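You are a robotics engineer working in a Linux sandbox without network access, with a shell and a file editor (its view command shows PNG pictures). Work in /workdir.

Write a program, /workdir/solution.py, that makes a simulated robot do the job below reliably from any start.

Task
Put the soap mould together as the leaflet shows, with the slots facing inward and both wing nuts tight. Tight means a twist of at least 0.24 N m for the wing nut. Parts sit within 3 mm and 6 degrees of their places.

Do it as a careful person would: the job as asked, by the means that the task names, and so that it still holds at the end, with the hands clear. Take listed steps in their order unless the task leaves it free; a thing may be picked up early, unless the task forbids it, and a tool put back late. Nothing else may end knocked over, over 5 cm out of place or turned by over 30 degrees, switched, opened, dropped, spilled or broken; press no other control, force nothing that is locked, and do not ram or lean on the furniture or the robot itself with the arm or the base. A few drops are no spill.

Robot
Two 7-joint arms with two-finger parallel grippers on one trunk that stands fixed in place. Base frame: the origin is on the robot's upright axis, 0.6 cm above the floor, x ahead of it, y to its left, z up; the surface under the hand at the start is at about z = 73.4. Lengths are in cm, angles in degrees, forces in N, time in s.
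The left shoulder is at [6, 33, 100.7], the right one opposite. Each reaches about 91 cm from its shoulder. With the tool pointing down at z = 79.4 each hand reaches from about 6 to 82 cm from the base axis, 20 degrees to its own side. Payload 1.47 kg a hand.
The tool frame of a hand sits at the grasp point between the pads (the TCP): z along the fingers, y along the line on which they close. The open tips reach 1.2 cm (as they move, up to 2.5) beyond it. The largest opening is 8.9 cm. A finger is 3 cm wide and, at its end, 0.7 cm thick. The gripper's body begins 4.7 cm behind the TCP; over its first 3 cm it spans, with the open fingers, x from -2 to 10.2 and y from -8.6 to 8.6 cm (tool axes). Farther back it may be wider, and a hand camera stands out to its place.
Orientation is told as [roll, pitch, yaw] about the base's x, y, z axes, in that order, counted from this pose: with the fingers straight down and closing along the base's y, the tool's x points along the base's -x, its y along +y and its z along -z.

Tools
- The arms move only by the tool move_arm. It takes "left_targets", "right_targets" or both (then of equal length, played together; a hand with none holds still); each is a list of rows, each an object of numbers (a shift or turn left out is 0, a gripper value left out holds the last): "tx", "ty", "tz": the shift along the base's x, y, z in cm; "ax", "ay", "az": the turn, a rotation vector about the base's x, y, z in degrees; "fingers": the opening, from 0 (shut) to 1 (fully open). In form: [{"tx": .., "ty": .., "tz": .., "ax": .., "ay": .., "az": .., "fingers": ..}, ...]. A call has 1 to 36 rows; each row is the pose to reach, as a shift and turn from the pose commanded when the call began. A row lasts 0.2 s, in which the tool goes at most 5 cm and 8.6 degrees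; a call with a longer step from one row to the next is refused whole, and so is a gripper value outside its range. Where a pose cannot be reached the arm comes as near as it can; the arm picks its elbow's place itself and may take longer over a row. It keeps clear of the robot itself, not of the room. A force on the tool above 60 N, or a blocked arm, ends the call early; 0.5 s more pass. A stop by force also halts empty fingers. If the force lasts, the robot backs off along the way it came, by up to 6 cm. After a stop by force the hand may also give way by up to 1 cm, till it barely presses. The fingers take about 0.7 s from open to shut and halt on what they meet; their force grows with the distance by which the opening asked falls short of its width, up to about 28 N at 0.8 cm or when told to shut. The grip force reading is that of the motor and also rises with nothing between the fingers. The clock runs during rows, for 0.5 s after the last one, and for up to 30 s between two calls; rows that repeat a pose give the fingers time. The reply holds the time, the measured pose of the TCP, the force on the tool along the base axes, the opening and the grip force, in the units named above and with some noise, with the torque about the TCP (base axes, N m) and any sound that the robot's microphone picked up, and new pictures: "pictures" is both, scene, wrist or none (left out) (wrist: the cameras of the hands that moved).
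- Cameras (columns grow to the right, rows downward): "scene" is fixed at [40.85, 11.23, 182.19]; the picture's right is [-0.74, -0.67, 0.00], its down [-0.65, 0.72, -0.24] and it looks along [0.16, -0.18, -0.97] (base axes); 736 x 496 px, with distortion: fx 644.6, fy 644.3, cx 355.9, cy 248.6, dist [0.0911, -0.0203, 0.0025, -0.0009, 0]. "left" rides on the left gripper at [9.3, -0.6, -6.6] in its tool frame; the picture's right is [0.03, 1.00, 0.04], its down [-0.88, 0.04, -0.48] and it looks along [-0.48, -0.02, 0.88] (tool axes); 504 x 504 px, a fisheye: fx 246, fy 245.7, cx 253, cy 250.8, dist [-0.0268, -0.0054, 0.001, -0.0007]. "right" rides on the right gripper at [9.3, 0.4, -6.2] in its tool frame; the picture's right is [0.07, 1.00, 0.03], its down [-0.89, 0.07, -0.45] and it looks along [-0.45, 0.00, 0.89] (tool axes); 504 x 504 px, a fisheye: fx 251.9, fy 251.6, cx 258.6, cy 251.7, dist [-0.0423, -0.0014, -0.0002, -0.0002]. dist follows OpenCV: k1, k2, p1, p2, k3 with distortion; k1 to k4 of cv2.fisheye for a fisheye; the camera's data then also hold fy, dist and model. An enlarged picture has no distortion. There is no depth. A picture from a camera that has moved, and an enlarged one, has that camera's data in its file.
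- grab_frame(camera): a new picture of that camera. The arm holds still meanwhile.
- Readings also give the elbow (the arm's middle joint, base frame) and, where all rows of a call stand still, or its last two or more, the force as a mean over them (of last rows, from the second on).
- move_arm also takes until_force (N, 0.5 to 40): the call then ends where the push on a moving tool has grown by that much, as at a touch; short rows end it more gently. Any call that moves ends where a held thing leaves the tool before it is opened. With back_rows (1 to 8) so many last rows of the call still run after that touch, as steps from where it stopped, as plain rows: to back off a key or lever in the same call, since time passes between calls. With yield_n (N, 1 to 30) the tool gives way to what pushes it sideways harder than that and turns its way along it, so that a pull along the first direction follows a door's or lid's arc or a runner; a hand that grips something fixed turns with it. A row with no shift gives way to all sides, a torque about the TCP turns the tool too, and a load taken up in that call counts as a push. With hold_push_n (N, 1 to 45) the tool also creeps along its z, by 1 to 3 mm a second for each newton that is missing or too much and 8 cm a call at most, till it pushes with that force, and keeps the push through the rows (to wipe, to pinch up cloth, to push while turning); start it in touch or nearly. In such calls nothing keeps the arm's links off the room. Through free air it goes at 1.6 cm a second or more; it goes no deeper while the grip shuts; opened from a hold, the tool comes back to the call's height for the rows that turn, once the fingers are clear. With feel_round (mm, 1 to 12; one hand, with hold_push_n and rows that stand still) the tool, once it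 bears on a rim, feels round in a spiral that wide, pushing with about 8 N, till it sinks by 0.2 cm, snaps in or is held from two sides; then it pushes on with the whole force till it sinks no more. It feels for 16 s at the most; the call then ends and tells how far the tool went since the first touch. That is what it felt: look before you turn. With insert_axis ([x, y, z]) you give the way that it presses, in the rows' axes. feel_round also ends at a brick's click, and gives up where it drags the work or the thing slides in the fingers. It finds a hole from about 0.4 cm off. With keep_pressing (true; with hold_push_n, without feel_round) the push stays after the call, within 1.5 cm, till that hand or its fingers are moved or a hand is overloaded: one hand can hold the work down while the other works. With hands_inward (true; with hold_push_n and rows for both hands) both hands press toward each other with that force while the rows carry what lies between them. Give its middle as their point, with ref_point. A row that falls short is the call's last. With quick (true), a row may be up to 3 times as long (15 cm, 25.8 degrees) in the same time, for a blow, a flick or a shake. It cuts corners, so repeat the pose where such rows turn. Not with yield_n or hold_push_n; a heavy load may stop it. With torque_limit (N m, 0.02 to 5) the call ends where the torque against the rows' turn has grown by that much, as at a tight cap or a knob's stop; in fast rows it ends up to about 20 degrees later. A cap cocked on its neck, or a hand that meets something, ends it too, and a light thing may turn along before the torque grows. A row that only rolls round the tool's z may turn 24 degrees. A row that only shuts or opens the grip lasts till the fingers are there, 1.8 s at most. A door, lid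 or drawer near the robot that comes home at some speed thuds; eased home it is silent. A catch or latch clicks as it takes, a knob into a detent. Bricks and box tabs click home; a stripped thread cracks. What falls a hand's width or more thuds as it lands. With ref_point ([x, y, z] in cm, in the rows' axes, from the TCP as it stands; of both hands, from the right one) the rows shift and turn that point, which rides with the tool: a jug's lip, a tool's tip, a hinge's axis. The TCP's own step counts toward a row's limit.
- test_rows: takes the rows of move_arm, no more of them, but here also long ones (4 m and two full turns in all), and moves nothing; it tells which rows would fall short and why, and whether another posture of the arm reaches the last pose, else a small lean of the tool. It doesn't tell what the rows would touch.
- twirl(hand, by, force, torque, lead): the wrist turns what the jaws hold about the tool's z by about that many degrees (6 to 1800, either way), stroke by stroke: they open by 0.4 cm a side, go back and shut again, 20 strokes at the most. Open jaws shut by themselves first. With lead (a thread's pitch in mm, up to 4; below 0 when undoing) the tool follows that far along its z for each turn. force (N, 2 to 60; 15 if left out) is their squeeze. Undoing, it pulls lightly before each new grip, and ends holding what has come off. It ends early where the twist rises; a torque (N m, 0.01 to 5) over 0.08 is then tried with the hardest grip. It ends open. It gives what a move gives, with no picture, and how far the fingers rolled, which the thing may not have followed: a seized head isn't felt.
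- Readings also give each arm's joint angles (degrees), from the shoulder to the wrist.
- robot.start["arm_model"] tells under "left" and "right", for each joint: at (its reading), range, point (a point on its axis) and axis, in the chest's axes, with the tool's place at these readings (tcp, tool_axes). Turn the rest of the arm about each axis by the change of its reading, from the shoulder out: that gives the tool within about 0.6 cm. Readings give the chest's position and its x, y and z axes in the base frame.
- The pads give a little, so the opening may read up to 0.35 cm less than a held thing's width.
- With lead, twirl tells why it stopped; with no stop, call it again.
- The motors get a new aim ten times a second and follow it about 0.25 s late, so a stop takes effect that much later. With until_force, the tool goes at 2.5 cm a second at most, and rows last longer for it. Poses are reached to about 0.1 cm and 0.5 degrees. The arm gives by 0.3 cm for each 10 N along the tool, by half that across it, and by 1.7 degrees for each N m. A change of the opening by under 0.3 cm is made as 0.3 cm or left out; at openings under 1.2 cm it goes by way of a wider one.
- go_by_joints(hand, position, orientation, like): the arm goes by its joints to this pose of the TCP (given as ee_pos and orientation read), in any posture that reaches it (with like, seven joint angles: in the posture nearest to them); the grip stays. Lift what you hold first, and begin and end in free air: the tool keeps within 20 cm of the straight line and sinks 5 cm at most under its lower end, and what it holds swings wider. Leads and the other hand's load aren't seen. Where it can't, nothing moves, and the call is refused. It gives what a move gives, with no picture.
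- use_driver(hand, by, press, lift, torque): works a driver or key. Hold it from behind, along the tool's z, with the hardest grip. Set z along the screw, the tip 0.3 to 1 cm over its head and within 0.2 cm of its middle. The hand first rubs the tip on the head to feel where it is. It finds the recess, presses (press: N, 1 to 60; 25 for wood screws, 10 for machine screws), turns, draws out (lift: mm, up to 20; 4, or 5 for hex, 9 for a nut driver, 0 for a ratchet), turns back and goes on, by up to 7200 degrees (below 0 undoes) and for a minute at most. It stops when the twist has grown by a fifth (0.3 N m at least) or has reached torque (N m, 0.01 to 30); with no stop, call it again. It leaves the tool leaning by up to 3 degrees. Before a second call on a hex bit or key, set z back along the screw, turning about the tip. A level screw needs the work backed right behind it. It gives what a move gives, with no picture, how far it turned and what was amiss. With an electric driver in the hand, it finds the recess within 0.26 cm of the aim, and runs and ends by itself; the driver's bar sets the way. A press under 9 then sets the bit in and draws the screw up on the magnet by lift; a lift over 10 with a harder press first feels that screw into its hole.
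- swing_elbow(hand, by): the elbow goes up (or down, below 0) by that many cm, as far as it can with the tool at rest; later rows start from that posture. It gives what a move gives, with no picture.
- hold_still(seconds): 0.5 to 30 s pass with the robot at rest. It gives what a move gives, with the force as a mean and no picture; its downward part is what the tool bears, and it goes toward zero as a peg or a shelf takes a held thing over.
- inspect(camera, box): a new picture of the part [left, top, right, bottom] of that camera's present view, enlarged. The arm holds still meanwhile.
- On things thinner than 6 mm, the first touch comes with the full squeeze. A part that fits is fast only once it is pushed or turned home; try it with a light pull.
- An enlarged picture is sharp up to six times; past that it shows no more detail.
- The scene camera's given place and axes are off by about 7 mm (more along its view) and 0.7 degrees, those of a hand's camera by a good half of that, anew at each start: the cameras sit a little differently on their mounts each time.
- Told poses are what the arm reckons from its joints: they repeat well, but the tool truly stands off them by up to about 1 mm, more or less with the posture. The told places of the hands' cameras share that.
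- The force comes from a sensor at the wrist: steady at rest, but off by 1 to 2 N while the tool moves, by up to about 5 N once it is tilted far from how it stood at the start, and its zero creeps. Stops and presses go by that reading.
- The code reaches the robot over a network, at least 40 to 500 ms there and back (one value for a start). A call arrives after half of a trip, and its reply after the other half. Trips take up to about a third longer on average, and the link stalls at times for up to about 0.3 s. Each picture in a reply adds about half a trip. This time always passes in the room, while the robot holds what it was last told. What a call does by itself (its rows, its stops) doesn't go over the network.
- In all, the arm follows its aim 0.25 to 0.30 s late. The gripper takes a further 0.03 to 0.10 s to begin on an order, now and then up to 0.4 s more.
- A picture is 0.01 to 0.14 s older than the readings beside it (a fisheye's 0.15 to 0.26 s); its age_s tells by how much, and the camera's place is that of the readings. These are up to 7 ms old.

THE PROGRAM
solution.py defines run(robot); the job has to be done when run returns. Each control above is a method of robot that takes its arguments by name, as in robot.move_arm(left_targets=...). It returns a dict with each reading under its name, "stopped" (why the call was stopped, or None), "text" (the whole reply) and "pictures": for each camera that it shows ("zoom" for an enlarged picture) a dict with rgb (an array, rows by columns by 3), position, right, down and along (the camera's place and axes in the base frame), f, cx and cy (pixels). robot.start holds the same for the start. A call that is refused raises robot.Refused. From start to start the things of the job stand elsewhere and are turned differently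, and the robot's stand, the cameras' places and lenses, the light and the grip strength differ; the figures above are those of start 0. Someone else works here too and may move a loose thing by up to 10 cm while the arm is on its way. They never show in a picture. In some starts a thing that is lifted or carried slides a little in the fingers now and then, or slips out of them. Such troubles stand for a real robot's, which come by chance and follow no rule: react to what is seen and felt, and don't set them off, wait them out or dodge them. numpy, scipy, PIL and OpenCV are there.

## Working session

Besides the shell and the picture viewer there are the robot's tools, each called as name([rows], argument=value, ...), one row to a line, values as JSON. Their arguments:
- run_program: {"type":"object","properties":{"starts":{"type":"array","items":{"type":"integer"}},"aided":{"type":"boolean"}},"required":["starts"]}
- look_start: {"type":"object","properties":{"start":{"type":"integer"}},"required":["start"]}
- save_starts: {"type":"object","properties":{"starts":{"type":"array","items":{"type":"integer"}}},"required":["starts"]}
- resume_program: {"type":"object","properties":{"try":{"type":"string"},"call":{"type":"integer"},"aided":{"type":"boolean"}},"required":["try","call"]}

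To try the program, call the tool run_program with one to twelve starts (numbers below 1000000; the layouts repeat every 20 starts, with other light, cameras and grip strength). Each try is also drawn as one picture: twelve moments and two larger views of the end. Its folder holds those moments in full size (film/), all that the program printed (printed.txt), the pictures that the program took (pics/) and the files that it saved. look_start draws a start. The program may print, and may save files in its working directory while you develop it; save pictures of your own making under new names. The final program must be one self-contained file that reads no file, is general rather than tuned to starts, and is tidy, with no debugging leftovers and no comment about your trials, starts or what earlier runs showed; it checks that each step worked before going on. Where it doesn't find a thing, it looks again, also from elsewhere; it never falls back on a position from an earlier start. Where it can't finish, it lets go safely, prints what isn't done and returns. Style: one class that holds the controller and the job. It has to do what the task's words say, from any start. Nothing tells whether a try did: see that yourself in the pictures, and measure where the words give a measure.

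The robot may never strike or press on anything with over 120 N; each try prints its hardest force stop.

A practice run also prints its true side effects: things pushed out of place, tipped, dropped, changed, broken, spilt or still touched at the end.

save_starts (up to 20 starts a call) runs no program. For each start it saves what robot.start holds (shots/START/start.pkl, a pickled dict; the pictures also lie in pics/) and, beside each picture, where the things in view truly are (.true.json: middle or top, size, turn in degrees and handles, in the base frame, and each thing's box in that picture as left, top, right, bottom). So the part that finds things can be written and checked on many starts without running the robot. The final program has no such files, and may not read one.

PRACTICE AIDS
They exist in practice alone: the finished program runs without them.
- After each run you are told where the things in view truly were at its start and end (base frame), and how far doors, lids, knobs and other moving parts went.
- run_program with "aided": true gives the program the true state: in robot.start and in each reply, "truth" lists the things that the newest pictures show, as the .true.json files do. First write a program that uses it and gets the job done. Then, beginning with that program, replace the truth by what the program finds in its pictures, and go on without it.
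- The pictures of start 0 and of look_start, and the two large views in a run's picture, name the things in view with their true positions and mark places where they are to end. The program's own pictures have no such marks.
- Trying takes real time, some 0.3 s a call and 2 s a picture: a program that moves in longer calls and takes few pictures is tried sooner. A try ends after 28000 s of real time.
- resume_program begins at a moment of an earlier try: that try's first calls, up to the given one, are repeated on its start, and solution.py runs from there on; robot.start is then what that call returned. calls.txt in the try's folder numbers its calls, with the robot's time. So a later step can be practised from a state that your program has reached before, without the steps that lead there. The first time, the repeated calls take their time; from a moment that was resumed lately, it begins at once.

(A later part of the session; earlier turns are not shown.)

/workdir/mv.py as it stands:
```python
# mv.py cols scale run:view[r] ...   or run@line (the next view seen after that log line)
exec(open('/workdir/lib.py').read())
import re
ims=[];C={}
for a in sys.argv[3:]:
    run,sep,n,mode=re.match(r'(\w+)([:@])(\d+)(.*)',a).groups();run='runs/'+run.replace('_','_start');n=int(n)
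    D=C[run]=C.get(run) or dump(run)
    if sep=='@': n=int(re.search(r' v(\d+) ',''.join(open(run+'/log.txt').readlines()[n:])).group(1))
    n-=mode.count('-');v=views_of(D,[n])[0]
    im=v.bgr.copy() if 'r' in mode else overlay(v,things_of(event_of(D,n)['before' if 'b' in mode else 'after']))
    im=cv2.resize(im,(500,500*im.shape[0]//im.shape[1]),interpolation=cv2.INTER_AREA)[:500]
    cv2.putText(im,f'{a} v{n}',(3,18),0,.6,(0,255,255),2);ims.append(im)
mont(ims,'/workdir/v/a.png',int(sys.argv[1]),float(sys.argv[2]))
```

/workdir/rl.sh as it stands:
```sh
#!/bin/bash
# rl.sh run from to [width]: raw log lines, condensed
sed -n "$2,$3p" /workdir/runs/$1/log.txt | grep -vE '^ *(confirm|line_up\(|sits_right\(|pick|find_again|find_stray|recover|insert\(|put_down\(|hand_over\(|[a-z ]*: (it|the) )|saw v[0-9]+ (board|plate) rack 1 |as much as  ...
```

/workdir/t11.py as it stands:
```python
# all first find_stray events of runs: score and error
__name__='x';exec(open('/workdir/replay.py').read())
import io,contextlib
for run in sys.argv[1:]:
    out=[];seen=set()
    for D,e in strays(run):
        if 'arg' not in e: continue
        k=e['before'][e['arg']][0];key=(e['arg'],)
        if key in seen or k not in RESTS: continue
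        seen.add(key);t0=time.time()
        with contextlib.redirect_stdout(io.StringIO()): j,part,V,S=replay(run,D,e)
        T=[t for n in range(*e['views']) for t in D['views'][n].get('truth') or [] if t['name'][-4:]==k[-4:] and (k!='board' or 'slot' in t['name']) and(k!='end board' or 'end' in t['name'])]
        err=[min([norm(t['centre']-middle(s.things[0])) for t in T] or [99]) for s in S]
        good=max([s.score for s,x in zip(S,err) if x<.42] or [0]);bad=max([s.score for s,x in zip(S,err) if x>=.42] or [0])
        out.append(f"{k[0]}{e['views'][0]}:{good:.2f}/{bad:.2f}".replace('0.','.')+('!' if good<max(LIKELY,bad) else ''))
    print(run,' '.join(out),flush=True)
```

```bash
cd /workdir && cat src/a_geom.py src/b_shapes.py src/z_run.py
```

```text
"""Puts the soap mould together: boards, end boards, dividers, yokes and wing nuts, in the leaflet's order.

Things are found by fitting the edges of their models to pictures from the hand cameras.
Lengths are in cm and angles in degrees.
"""
from contextlib import contextmanager, suppress
from functools import lru_cache
from itertools import islice, product
from types import SimpleNamespace as Record

import cv2
import numpy as np
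from scipy.ndimage import gaussian_filter1d, maximum_filter
from scipy.spatial import ConvexHull
from scipy.spatial.transform import Rotation

X, Y, Z = np.eye(3)
DOWN = np.diag([-1.0, 1.0, -1.0])
DRAW = np.random.default_rng(0)


# ---------------------------------------------------------------- poses

def turn(axis, degrees=1.0):
    """Rotation matrix about a unit axis, or by a rotation vector."""
    return cv2.Rodrigues(np.radians(np.asarray(axis, float) * degrees))[0]


def rotvec(rotation):
    return Rotation.from_matrix(rotation).as_rotvec(degrees=True)


def pose(position=(0, 0, 0), rotation=np.eye(3)):
    matrix = np.eye(4)
    matrix[:3, :3], matrix[:3, 3] = rotation, position
    return matrix


def inverse(frame):
    return pose(-frame[:3, :3].T @ frame[:3, 3], frame[:3, :3].T)


def carry(frame, points):
    """Points of a frame in its parent's axes."""
    return np.asarray(points, float) @ frame[:3, :3].T + frame[:3, 3]


def shifted(frame, shift):
    """The pose, shifted along its parent's axes."""
    return pose(frame[:3, 3] + shift, frame[:3, :3])


def nudged(frame, step):
    """The pose after a step (shift and rotation vector) in its own axes."""
    return frame @ pose(step[:3], turn(step[3:]))


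def between(one, other, share):
    """The pose so far along the way from one pose to the other."""
    step = inverse(one) @ other
    return nudged(one, share * np.r_[step[:3, 3], rotvec(step[:3, :3])])


def gap(one, other):
    """Distance and angle between two poses."""
    cosine = (np.trace(one[:3, :3].T @ other[:3, :3]) - 1) / 2
    return norm(one[:3, 3] - other[:3, 3]), np.degrees(np.arccos(np.clip(cosine, -1, 1)))


def norm(vectors):
    return np.sqrt(np.square(vectors).sum(-1))


def unit(vectors):
    return vectors / np.maximum(norm(vectors), 1e-12)[..., None]


def heading(vectors):
    return np.degrees(np.arctan2(vectors[..., 1], vectors[..., 0]))


def angle(one, other):
    return np.degrees(np.arccos(np.clip(unit(one) @ unit(other), -1, 1)))


def swing(one, other):
    """The shortest rotation vector that takes one direction to the other."""
    return unit(np.cross(one, other)) * angle(one, other)


def footprint(frame):
    """The pose's place and turn as seen from above."""
    return pose((*frame[:2, 3], 0), turn(Z, heading(frame[:3, 0])))


def wrapped(degrees):
    return (degrees + 180) % 360 - 180


def without(things, *left_out):
    return [thing for thing in things if not any(thing is other for other in left_out)]


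# ---------------------------------------------------------------- shapes

EDGE_STEP = 0.06
BASE_TOP, GROOVE_FLOOR, GROOVE_Y, STUD_X, STUD_TOP = 2.2, 1.4, 3.35, 13.95, 9.8
BOARD_HEIGHT, END_X, DIVIDER_X = 5.9, 11.95, 5.8
BOARD_TOP = GROOVE_FLOOR + BOARD_HEIGHT
YOKE_FEET, YOKE_HEIGHT = 1.2, 2.4
WING = [(0.55, 0.25), (1.28, 0.51), (1.87, 1.39), (1.77, 2.16), (1.1, 2.15), (0.55, 1.03)]


def both(half):
    return -half, half


def block(xs, ys, zs, top=0.0, corner=0.0):
    """Corner points of a box, with chamfers round its top and down its corners."""
    points = []
    for (z, inset), (x, sx), (y, sy) in product([(zs[0], 0), (zs[1] - top, 0), (zs[1], top)],
                                                [(min(xs), 1), (max(xs), -1)], [(min(ys), 1), (max(ys), -1)]):
        points += [(x + sx * (inset + corner), y + sy * inset, z), (x + sx * inset, y + sy * (inset + corner), z)]
    return points


def lathe(profile, x=0.0, phase=0.0):
    """Corner points of an upright body of revolution, from (radius, height) pairs."""
    return [(x + r * np.cos(a), r * np.sin(a), z) for r, z in profile for a in (np.arange(16) + phase) * np.pi / 8]


def pieces_of(kind):
    """Convex pieces of a thing at its nominal size; the origin is the middle of its foot."""
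    sides = (-1, 1)
    if kind == "base":
        rim = dict(zs=(0.5, BASE_TOP), top=0.1, corner=0.3)
        stud = [(0.3, STUD_TOP - 1.8), (0.3, STUD_TOP - 0.1), (0.2, STUD_TOP)]
        return ([block(both(16.5), both(5.75), (0, GROOVE_FLOOR), corner=0.3),
                 block(both(16.2), both(2.7), (0.5, BASE_TOP), top=0.1)]
                + [block(both(16.5), (4.0 * s, 5.75 * s), **rim) for s in sides]
                + [block((15.25 * s, 16.5 * s), both(5.75), **rim) for s in sides]
                + [lathe(stud, STUD_X * s) for s in sides]
                + [lathe([(0.26, 1), (0.26, STUD_TOP - 1.8)], STUD_X * s) for s in sides])
    if kind == "board":
        cuts = [0.2, DIVIDER_X - 0.2, DIVIDER_X + 0.2, END_X - 0.55, END_X + 0.55, 15.2]
        return ([block(both(15.2), (-0.6, 0.2), (0, BOARD_HEIGHT), top=0.09)]
                + [block(s * np.array(cuts[k:k + 2]), (-0.1, 0.6), (0, BOARD_HEIGHT), top=0.09)
                   for s in sides for k in (0, 2, 4)])
    if kind == "end board":
        return [block(both(0.5), both(3.1), (0, 5.0), top=0.08)]
    if kind == "divider":
        return [block(both(0.15), both(3.1), (0, 5.0)), block(both(0.15), both(1.7), (1, 6.8))]
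    if kind == "yoke":
        return ([block(both(1.1), both(5.1), (YOKE_FEET, YOKE_HEIGHT), top=0.1, corner=0.2)]
                + [block(both(1.05), (4.05 * s, 5.0 * s), (0, YOKE_FEET + 0.1)) for s in sides])
    if kind == "wing nut":
        return ([lathe([(0.75, 0), (0.79, 0.04), (0.79, 0.96), (0.75, 1.0)], phase=0.5)]
                + [[(s * x, y, z) for x, z in WING for y in both(0.15)] for s in sides])
    if kind == "plate rack":
        rim = dict(zs=(0, 2.4), top=0.1, corner=0.2)
        return ([block(both(9), both(4), (0, 0.6))]
                + [block(both(10), (3.17 * s, 4.5 * s), **rim) for s in sides]
                + [block((8.55 * s, 10 * s), both(4.5), **rim) for s in sides]
                + [block(s * np.array(xs), both(4), (0, 2.4)) for s in sides for xs in ((0.2, 3.8), (4.2, 7.45))])
    if kind == "board rack":
        return ([block(both(7), both(1.2), (0, 0.8))]
                + [block((5.75 * s, 8.25 * s), both(5), (0, 0.8)) for s in sides]
                + [block((5.75 * s, 8.25 * s), ys, (0, 2.4), top=0.08)
                   for s in sides for ys in ((-5, -3.48), both(2.12), (3.48, 5))])
    if kind == "finger":
        knuckle = [(0.3, -3.7), (1.25, -2.8), (4.2, -6.0), (4.2, -8.0), (0.3, -8.0)]
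        return [block(both(1.58), (0, 0.72), (-3.7, 0.06), top=0.05), block(both(1.58), (0.3, 1.25), (-4.5, -1.55)),
                [(x, y, z) for x in both(1.7) for y, z in knuckle]]
    if kind == "palm":
        return [block(both(2.4), both(4.9), (-8, -4.7)) + block(both(3.8), both(5.2), (-17, -8))]
    if kind == "cuff":
        camera = [(8.1, -5.7), (10.5, -7.0), (11.8, -9.5), (4.7, -18), (3.5, -16)]
        return [[(x, y, z) for x, z in camera for y in both(2.8)], block((-6.3, -3), both(2), (-17, -8.3)),
                block(both(4.8), both(4.8), (-31, -16), corner=2.8)]
    if kind == "forearm":
        return [block(both(5.5), both(5.5), (-6, 41), corner=3.2)]
    raise KeyError(kind)


def depth(shape, points):
    """How far points lie inside a shape (above 0) or, at least, outside it (below 0)."""
    return -np.min([(points @ planes[:, :3].T + planes[:, 3]).max(1) for planes in shape.planes], axis=0)


def edge_rows(hull, step):
    """Rows of point, tangent and the two face normals along the edges of a convex hull."""
    edges = {}
    for face, corners in enumerate(hull.simplices):
        for k, other in enumerate(hull.neighbors[face]):
            normals = hull.equations[[face, other], :3]
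            if normals[0] @ normals[1] < 0.9999:
                edges[tuple(sorted(np.delete(corners, k)))] = normals.ravel()
    for ends, normals in edges.items():
        a, b = hull.points[list(ends)]
        count = max(1, int(norm(b - a) / step))
        along = (np.arange(count)[:, None] + 0.5) / count
        yield np.hstack([a + along * (b - a), np.tile(np.r_[unit(b - a), normals], (count, 1))])


def ring_rows(radius, height, facing):
    """The same rows for the rim of an upright hole."""
    angles = np.arange(0, 2 * np.pi, EDGE_STEP / radius)
    cos, sin, one = np.cos(angles), np.sin(angles), np.ones_like(angles)
    return np.c_[radius * cos, radius * sin, height * one, -sin, cos, 0 * one,
                 0 * one, 0 * one, facing * one, -cos, -sin, 0 * one]


def make_shape(pieces):
    """A union of convex pieces; its skin is a set of points along all their edges."""
    hulls = [ConvexHull(piece) for piece in pieces]
    corners = np.vstack([hull.points[hull.vertices] for hull in hulls])
    low, high = corners.min(0), corners.max(0)
    skin = np.vstack([corners] + [rows[:, :3] for hull in hulls for rows in edge_rows(hull, 0.35)])
    return Record(hulls=hulls, planes=[np.unique(hull.equations.round(7), axis=0) for hull in hulls], skin=skin,
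                  corners=corners, low=low, high=high, box=np.array(list(product(*zip(low, high)))),
                  middle=(low + high) / 2, radius=norm(high - low) / 2)


@lru_cache(None)
def shape_of(kind):
    return make_shape(pieces_of(kind))


@lru_cache(None)
def edges_of(kind):
    """Closely spaced points on the edges that a thing can show: not those inside it or on its flat seams.

    Within the outline a blunt edge never shows, and a chamfer's upper edge only from the chamfer's side (aspect).
    """
    shape = shape_of(kind)
    rows = np.vstack([rows for hull in shape.hulls for rows in edge_rows(hull, EDGE_STEP)])
    across = np.cross(rows[:, 3:6], rows[:, 6:9])
    filled = sum(depth(shape, rows[:, :3] + 0.01 * (np.cos(a) * rows[:, 6:9] + np.sin(a) * across)) > -1e-4
                 for a in (np.arange(36) + 0.25) * np.pi / 18)
    holes = {"yoke": [(0.47, YOKE_HEIGHT, 1)], "wing nut": [(0.33, 0, -1), (0.33, 1.0, 1)]}.get(kind, [])
    rows = np.vstack([rows[(filled != 18) & (filled < 35)]] + [ring_rows(*hole) for hole in holes])
    normals = rows[:, 6:].reshape(-1, 2, 3)
    bluntness, aspects = normals.prod(1).sum(1), normals.sum(1)
    aspects[(bluntness > 0.6) & (aspects[:, 2] > 1.5), 2] = 0
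    aspects[bluntness > 0.85] = 0
    return Record(points=rows[:, :3], tangents=rows[:, 3:6], normals=normals, aspects=aspects,
                  rank=np.arange(len(rows)) * 0.6180339887 % 1,
                  lines=np.unique(rows[:, 3:].round(3) + 0.0, axis=0, return_inverse=True)[1].ravel())


@lru_cache(None)
def filling_of(kind):
    """Points spread through the inside of a thing."""
    shape = shape_of(kind)
    points = np.random.default_rng(0).uniform(shape.low, shape.high, (4000, 3))
    return points[depth(shape, points) > 0.08][:150]


# ---------------------------------------------------------------- things

def make_thing(kind, frame, scale=1.0, shape=None):
    """A thing. At rest it has the tilt and height of the pose rest or, on a carrier, the pose home in its axes."""
    return Record(kind=kind, shape=shape or shape_of(kind), frame=frame, scale=scale, rest=frame,
                  carrier=None, home=None, seat=None)


def moved(thing, frame):
    """A copy of the thing at another pose."""
    return Record(**{**vars(thing), "frame": frame})


def outward(thing, points):
    """Points of a thing's model in the base frame."""
    return carry(thing.frame, np.asarray(points, float) * thing.scale)


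def inward(thing, points):
    return (points - thing.frame[:3, 3]) @ thing.frame[:3, :3] / thing.scale


def middle(thing):
    return outward(thing, thing.shape.middle)


def corners(things):
    return np.vstack([outward(thing, thing.shape.corners) for thing in things])


def hides(thing, points, eye, margin=-0.012):
    """Whether the thing, grown by the margin, lies between each point and the eye."""
    shape, points = thing.shape, inward(thing, points)
    rays = inward(thing, eye) - points
    share = np.clip(((shape.middle - points) * rays).sum(1) / (rays * rays).sum(1), 0, 1)
    near = np.flatnonzero(norm(points + share[:, None] * rays - shape.middle) < shape.radius + margin + 0.1)
    hidden = np.zeros(len(points), bool)
    for planes in shape.planes:
        if not len(near):
            break
        rate = rays[near] @ planes[:, :3].T
        rate[np.abs(rate) < 1e-9] = 1e-9
        cross = (margin - points[near] @ planes[:, :3].T - planes[:, 3]) / rate
        hit = np.where(rate < 0, cross, 0).max(1) < np.where(rate > 0, cross, 1).min(1).clip(None, 1)
        hidden[near[hit]] = True
        near = near[~hit]
    return hidden


def touches(one, other, margin):
    """Whether two things come nearer to each other than the margin."""
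    for a, b in ((one, other), (other, one)):
        box = inward(b, outward(a, a.shape.box))
        if (box.min(0) > b.shape.high + margin).any() or (box.max(0) < b.shape.low - margin).any():
            return False
    return any(reaches(b, outward(a, a.shape.skin), margin) for a, b in ((one, other), (other, one)))


def reaches(thing, points, margin):
    """Whether the thing comes nearer to any of the points than the margin."""
    points = inward(thing, points)
    points = points[((points > thing.shape.low - margin) & (points < thing.shape.high + margin)).all(1)]
    return len(points) > 0 and depth(thing.shape, points).max() > -margin


def run(robot):
    MouldJob(robot).run()
```

```bash
cd /workdir && ./rl.sh 031_start61 136 225 190 | grep -v "^set_f"
```

```text
DROP end board 18 18
MISHAP it slipped out of the fingers
saw v88 base 4 .50/3 moved [.08 -.02 -.1] [-.1 -. -.] TRUE [.1 -.12 .25]
saw v88 end board 1 .80/15 moved [-2.46 2.47 -9.18] [66.9 66.4 -72.4] TRUE [.14 -.16 .28]
choose -> [end board<[47.15 3.55 76.37][-11.8 86.2 .1]> plan()] 
push(end board<[47.15 3.55 76.37][-11.8 86.2 .1]>, left, [<[49.56 4.06 84.12][180. . -46.8]> <[49.56 4.06 80.12][180. . -46.8]> <[49.76 3.17 80.12][180. . -46.8]> <[49.97 2.28 80.12][180. . 
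play short <[49.56 4.06 79.12][. . 133.2]> at <[49.55 4.08 79.65][-.1 .2 133.2]> [-.5 .1 .1] [24.7 23.9 9.3 116. -5.9 40.3 -9.]
saw v94 base 4 .49/3 moved [-.12 .04 -.11] [-. .1 -.1] TRUE [.11 -. .25]
saw v94 end board 1 .68/16 moved [-.51 -.02 .02] [-.5 9.1 1.1] TRUE [.11 -.02 .16]
choose -> [end board<[48.59 -2.7 76.87][175.9 84.6 -171.8]> plan(left w1 pt[-. . 2.5] at<[50.99 -2.19 78.18][.4 . 12.3]> ~ right w0 pt[. . 4.35] at<[48.67 6.42 82.36][.1 10. -166.9]> to<[48.
saw v96 end board 1 .53/1 moved [-.05 .04 .28] [.5 -. -.] TRUE [-.17 -.1 .14]
saw v98 end board 1 .77/2 moved [.22 -.02 -.04] [-. -3.9 -.1] TRUE [.05 .14 .09]
saw v102 end board 1 .54/2 moved [-.03 -.01 -.04] [.5 -1.5 .3] TRUE [.07 .06 .03]
saw v105 base 4 .59/1 moved [.22 -.09 -.06] [-. .1 .1] TRUE [.08 -.04 .2]
saw v106 end board 1 .52/2 moved [.01 .05 -.12] [-.4 -.3 -.2] TRUE [.06 .03 .07]
play short <[48.34 6.58 84.66][.3 9.7 -166.6]> at <[48.33 6.52 85.26][. 9.7 -166.6]> [-.1 -.2 .2] [24.9 24.3 21.4 108.6 -20.5 41.9 45.]
lower -> 2.7 entry 5.03 short 2.10 F [-.1 -.2 .2] off [.43 .07] [.35 .02 -.05]
saw v108 base 5 .51/3 moved [.24 -.18 -.05] [.1 . -.4] TRUE [-.15 -.11 .2]
seated? [v107 v108 v109] .45 [-.14 .12 .54] [-2.2 -.7 -.9] TRUE [-.34 -.11 .89]
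seated? [v107 v108 v109] .17 [.02 .06 -.02] [.9 1.2 -1.5] TRUE [-.34 -.11 .89]
sits_right -> False 
play short <[48.34 6.58 82.56][.3 9.7 -166.6]> at <[48.45 6.59 84.4][.2 9.6 -166.7]> [.1 -.6 .4] [25.6 25.4 20.5 108.4 -21. 41.1 45.5]
saw v111 base 5 .55/1 moved [-.02 .13 -.04] [-. . .4] TRUE [-.02 -.06 .18]
seated? [v110 v111 v112] .48 [-.14 -.06 .34] [.7 1.9 -.5] TRUE [-.14 -.05 .59]
seated? [v110 v111 v112] .45 [-.15 .13 .21] [-.4 -.6 -.8] TRUE [-.14 -.05 .59]
sits_right -> False 
saw v118 base 4 .57/1 moved [.1 -. -.11] [.1 -.1 -.1] TRUE [-.01 -.16 .25]
saw v118 end board 1 .75/8 moved [.49 .2 .37] [1.4 -2.9 -.9] TRUE [.08 -.37 .22]
right_board(board<[54.92 -3.69 75.29][7.1 -.1 103.]>) t=946 call=392
right_board(board<[48.48 -5.18 75.3][9.9 .1 -77.]>) t=989 call=400
play short <[45.09 -5.98 82.55][. . -77.]> at <[45.21 -5.92 82.79][.2 -.2 -77.1]> [-.1 -.2 .3] [20.5 13.2 14.4 125.9 -5.4 41.2 -64.2]
choose -> [end board<[48.73 7.38 76.52][1.4 -2.9 102.2]> plan(left wNone pt[. .02 5.01] at<[48.89 7.21 83.26][.9 . 101.6]>)] 
saw v120 end board 1 .36/2 moved [-.03 .66 -.01] [-.4 -.1 -1.6] TRUE [.04 -.3 .21]
MISHAP the fingers missed it
saw v126 base 4 .38/5 moved [-.46 -1.92 -.13] [1.1 -.2 -9.6] TRUE [.03 -.13 .28]
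saw v126 end board 1 .80/8 moved [-.38 -4.66 -.07] [-2.3 -.6 171.3] TRUE [.16 -.43 .2]
Traceback (most recent call last):
File "solution.py", line 2276, in g
try: r=f(self,*a,**k)
~^^^^^^^^^^^^^
File "solution.py", line 1787, in choose
raise RuntimeError(f"no {kind} can be taken")
RuntimeError: no end board can be taken
```

```bash
cd /workdir && python3 mv.py 4 0.75 031_61:84r 031_61:88r 031_61:106r 031_61:108r 031_61:114r 031_61:116r 031_61:118r 031_61:124r
```

```text
(no output)
```

View /workdir/v/a.png

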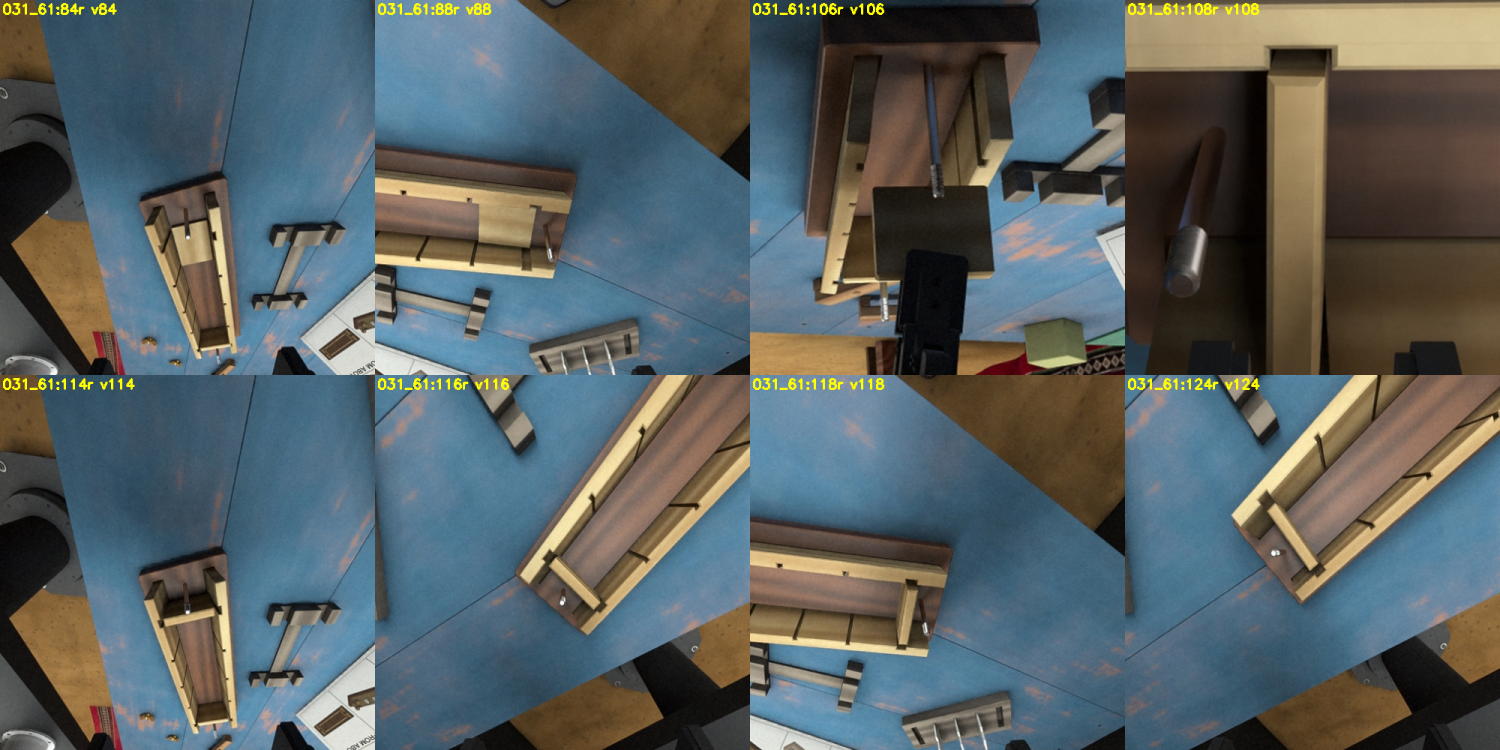

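```bash
cd /workdir && python3 mv.py 3 1 032_109:68r 032_109:71r 032_109:77r 032_109:69r 032_109:69 032_109:70; cat v/t11.txt | grep 031_
```

```text
(no output)
```

View /workdir/v/a.png

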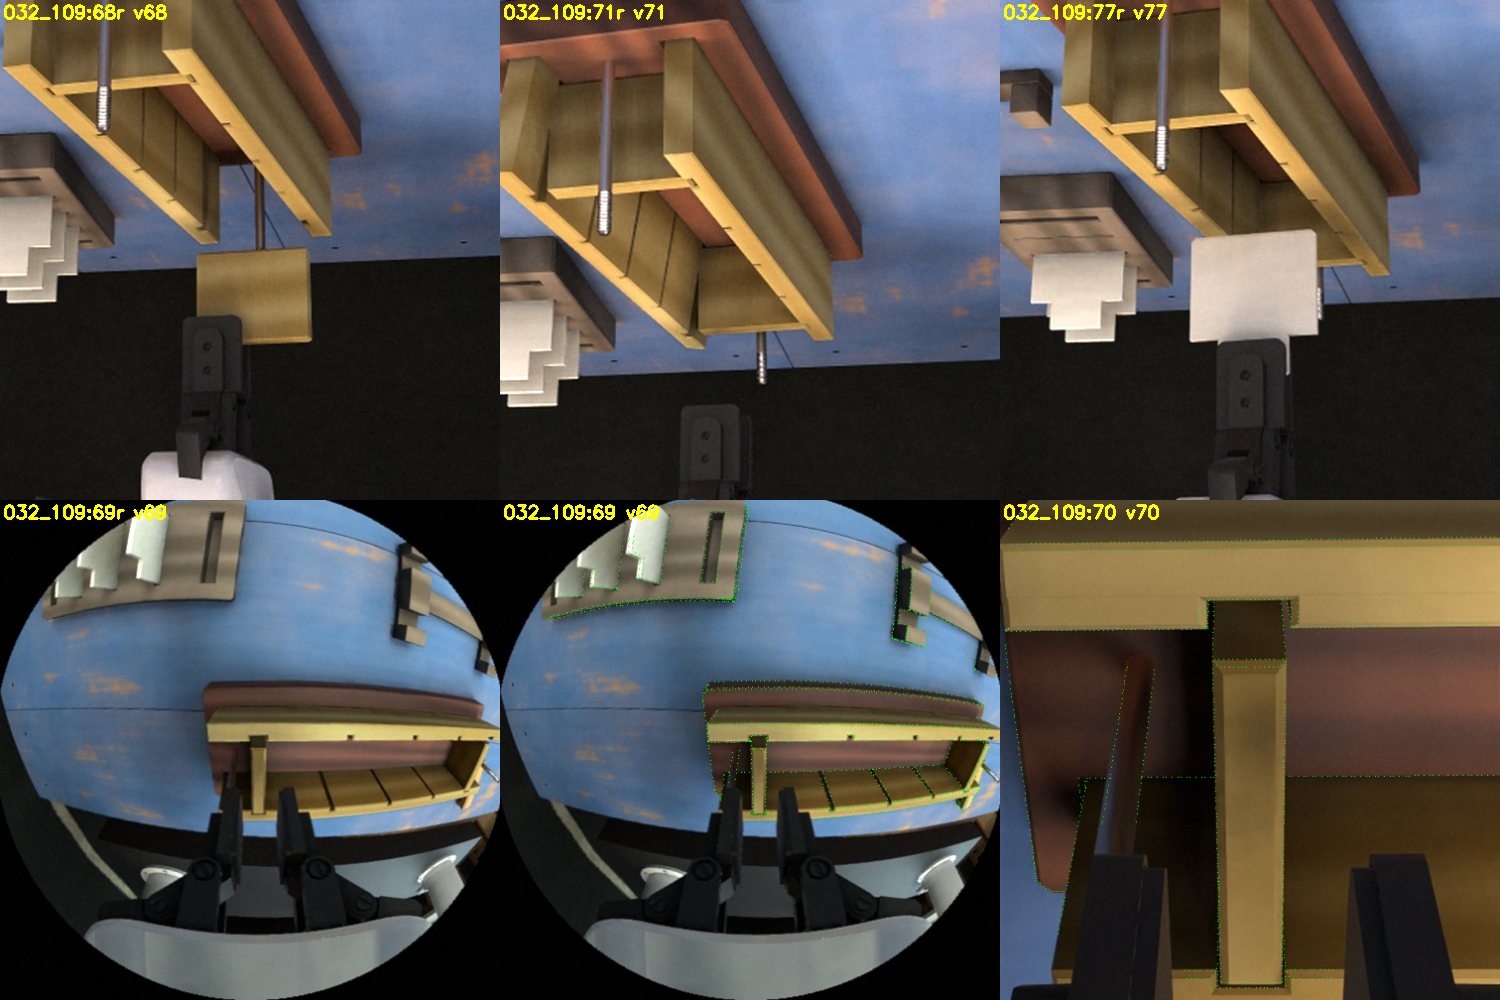

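```bash
cd /workdir && awk 'length>120 {print FILENAME":"FNR": "length}' src/*.py | sed 's/src\///' | tr '\n' ' '; python3 -m pyflakes --version; python3 -m pylint --version; python3 -m black --version; cat v/m1.txt v/m2.txt | grep 031_
```

```text
c_view.py:240: 124 c_view.py:294: 127 c_view.py:399: 122 d_arm.py:106: 123 d_arm.py:159: 127 d_arm.py:213: 123 d_arm.py:221: 122 d_arm.py:224: 124 d_arm.py:261: 130 e_motion.py:162: 122 e_motion.py:184: 123 e_motion.py:216: 122 e_motion.py:285: 133 f_find.py:28: 122 f_find.py:36: 126 f_find.py:37: 129 f_find.py:46: 124 f_find.py:48: 131 f_find.py:106: 128 f_find.py:235: 129 f_find.py:263: 121 f_find.py:279: 121 f_find.py:298: 126 g_work.py:39: 123 g_work.py:141: 124 g_work.py:143: 123 g_work.py:165: 124 g_work.py:182: 125 g_work.py:209: 123 031_start60 b38:.64/.43
031_start63 e56:.61/.30 e73:.00/.21! d90:.59/.53 d113:.58/.23 d175:.77/.27 y210:.60/.00 w262:.68/.18 w272:.65/.00
031_start67 b38:.65/.00 b46:.68/.00 e54:.53/.40 e89:.65/.19 d118:.89/.35 d175:.67/.00 d192:.85/.26 y229:.00/.58! y237:.00/.55! w293:.72/.23 w305:.00/.61!
031_start74 e56:.69/.58
031_start61 e56:.74/.17 e83:.80/.25
031_start64 b38:.68/.00 b46:.66/.26 e63:.64/.61 e86:.76/.07 d113:.90/.36 d142:.66/.37
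031_start70 b38:.66/.00 b55:.68/.00 e63:.74/.29 e80:.66/.22 d103:.68/.38 d120:.89/.33 d151:.84/.18 y182:.65/.04 y190:.00/.20! w230:.67/.00 w240:.60/.08
031_start76 e56:.54/.47 e115:.70/.26 d146:.75/.40 d208:.67/.45 d225:.86/.14 y262:.62/.14
python3.13: No module named pyflakes
python3.13: No module named pylint
python3.13: No module named black
```

```bash
cd /workdir && pgrep -af t11.py | head -3; cat v/m1.txt v/m2.txt | grep -E "031_start7[689]"; awk 'length>120 {print FILENAME":"FNR": "$0}' src/*.py | sed 's/src\///'
```

```text
031_start78 b38:.66/.00 b55:.67/.00 e63:.57/.31 e80:.61/.21 d97:.86/.32 d120:.65/.37 d185:.34/.18! y247:.62/.09 w305:.70/.42 w313:.57/.39
031_start76 e56:.54/.47 e115:.70/.26 d146:.75/.40 d208:.67/.45 d225:.86/.14 y262:.62/.14
031_start79 b38:.65/.00 b46:.68/.00 e54:.65/.23 e85:.79/.31 d102:.91/.23 d125:.90/.51 d148:.76/.16 y185:.61/.01 y193:.65/.01 w233:.70/.24 w243:.67/.21
c_view.py:240:             support, own = np.r_[support, match.support], np.r_[own, sample(drawn.tones, match.pixels[None])[0, :, 0] < 0.2]
c_view.py:294:         fresh = [edge_maps(view, xs, ys, table + level / 2) * (1 - 1.3 * edge_maps(drawn, xs, ys, table + level / 2)).clip(0.2)
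c_view.py:399:     """The ends, from left to right as seen from within, of an outline's side that faces this way and is about so long."""
d_arm.py:106:     "wing nut": [(X, 3.74, 1.1, 60, [(0, 0, 1.7)]), (Y, 1.55, 0.3, 20, [(0, 0, 0.5)]), (Z, 2.15, 0.6, 10, [(0, 0, 1.08)])],
d_arm.py:159:     return [moved(part, pose(pivot, rotation) @ pose(-pivot) @ part.frame) for pivot, rotation in turns if part.kind in PLATES]
d_arm.py:213:             yield make_grasp(part, anchor, tip, axes, DRAW.choice([up, -axes[:, 2]]), np.ptp(held[:, 1]), play, None, cost)
d_arm.py:221:     """Poses, drawn at random, from which the shut fingers move a part along a way: on a flat plate, or else behind it."""
d_arm.py:224:         tool = pointing(tip, heading(way) + 30 * DRAW.integers(12), lean / (1 + 2 * lies_flat(part))) @ pose(-tip_of(0) * Z)
d_arm.py:261:     return (max(0, stand.stretch - 56) / 8) ** 2 + (max(0, abs(stand.roll) - 130) / 30) ** 2 + (max(0, 35 - stand.flex) / 15) ** 2
e_motion.py:162:         if links[:, 2].min() < self.table + LINK_RADIUS + 1 or any(reaches(o, links, LINK_RADIUS + 1) for o in obstacles):
e_motion.py:184:         lowest = max(tool[2, 3] + max(0, self.table + CARRY_HEIGHT - corners(self.movers(tool, opening, load))[:, 2].min())
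e_motion.py:216:         way = self.route(arm, arm.aim, end, widest, self.obstacles(arm.load) + self.body(self.other(arm)), self.held(arm))
e_motion.py:285:         return drawn_in(arm.shoulder, shifted(tool, spot - eye * [1, 1, 0] - ahead * eye[2] * np.tan(np.radians(max(0, 10 + tilt)))))
f_find.py:28:         found = [self.sighting(views, [moved(thing, frame @ thing.frame) for thing in things], spread, 0.3, None, rescale)
f_find.py:36:             hops = [found.things[0].frame[:3, :3] @ hop * side for hop, side in product((1.1 * X, 2.3 * X, 1.1 * Y), both(1))]
f_find.py:37:             best = best_of(self.sighting(views, [moved(thing, shifted(thing.frame, hop)) for thing in found.things], spread, 0.3)
f_find.py:46:         threaded = things[0].kind in ON_STUDS and norm(np.abs(inward(self.base, middle(things[0]))[:2]) - (STUD_X, 0)) < 0.5
f_find.py:48:                 and not any(touches(thing, other, -overlap) or norm(middle(thing) - middle(other)) < 1 and thing.kind == other.kind
f_find.py:106:         cameras = [(arm.mount, MOUNT_SPREAD) for arm in self.arms] + [(each.slack, STANCE_SPREAD) for each in stances_of(views)]
f_find.py:235:             if len(pairs) < count and self.go(arm, self.overlook(arm, spot, 26, roll, tilt), None if arm.load else FULL_OPENING):
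f_find.py:263:             found = vetted(self.resting(views, [part], spot, 15) + self.propped(views, self.distinct(self.berths(part))))
f_find.py:279:         """Looks for a thing that is not where it was: round there, all over the table, and on the racks and the base."""
f_find.py:298:             seen = self.adopt([board], [self.sighting(views, [moved(board, frame)], RACKED, 0.2, frame) for frame in guesses])
g_work.py:39:         """Goals on the bare table, with the part tilted so far from upright; a nut then falls back on its foot or side."""
g_work.py:141:         pairs = sorted(((first.cost + cost, first, second, goal) for first, (cost, second, goal) in product(firsts, seconds)
g_work.py:143:         for cost, first, second, goal in islice((pair for pair in pairs if go_together(pair[1].grasp, pair[2].grasp)), 40):
g_work.py:165:             plans = (self.plan(part, [goal for goal in self.table_goals(part, both(tilt)) if handy(moved(part, goal.rest))])
g_work.py:182:                 self.can_take(take, way[-2]) for ways in (grasps, rough_grasps) for take in self.takes(way[-2], ways)[:300]))
g_work.py:209:         """Closes the fingers on a part, coming from a little way back; beside a thin one they first feel for the table."""
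```

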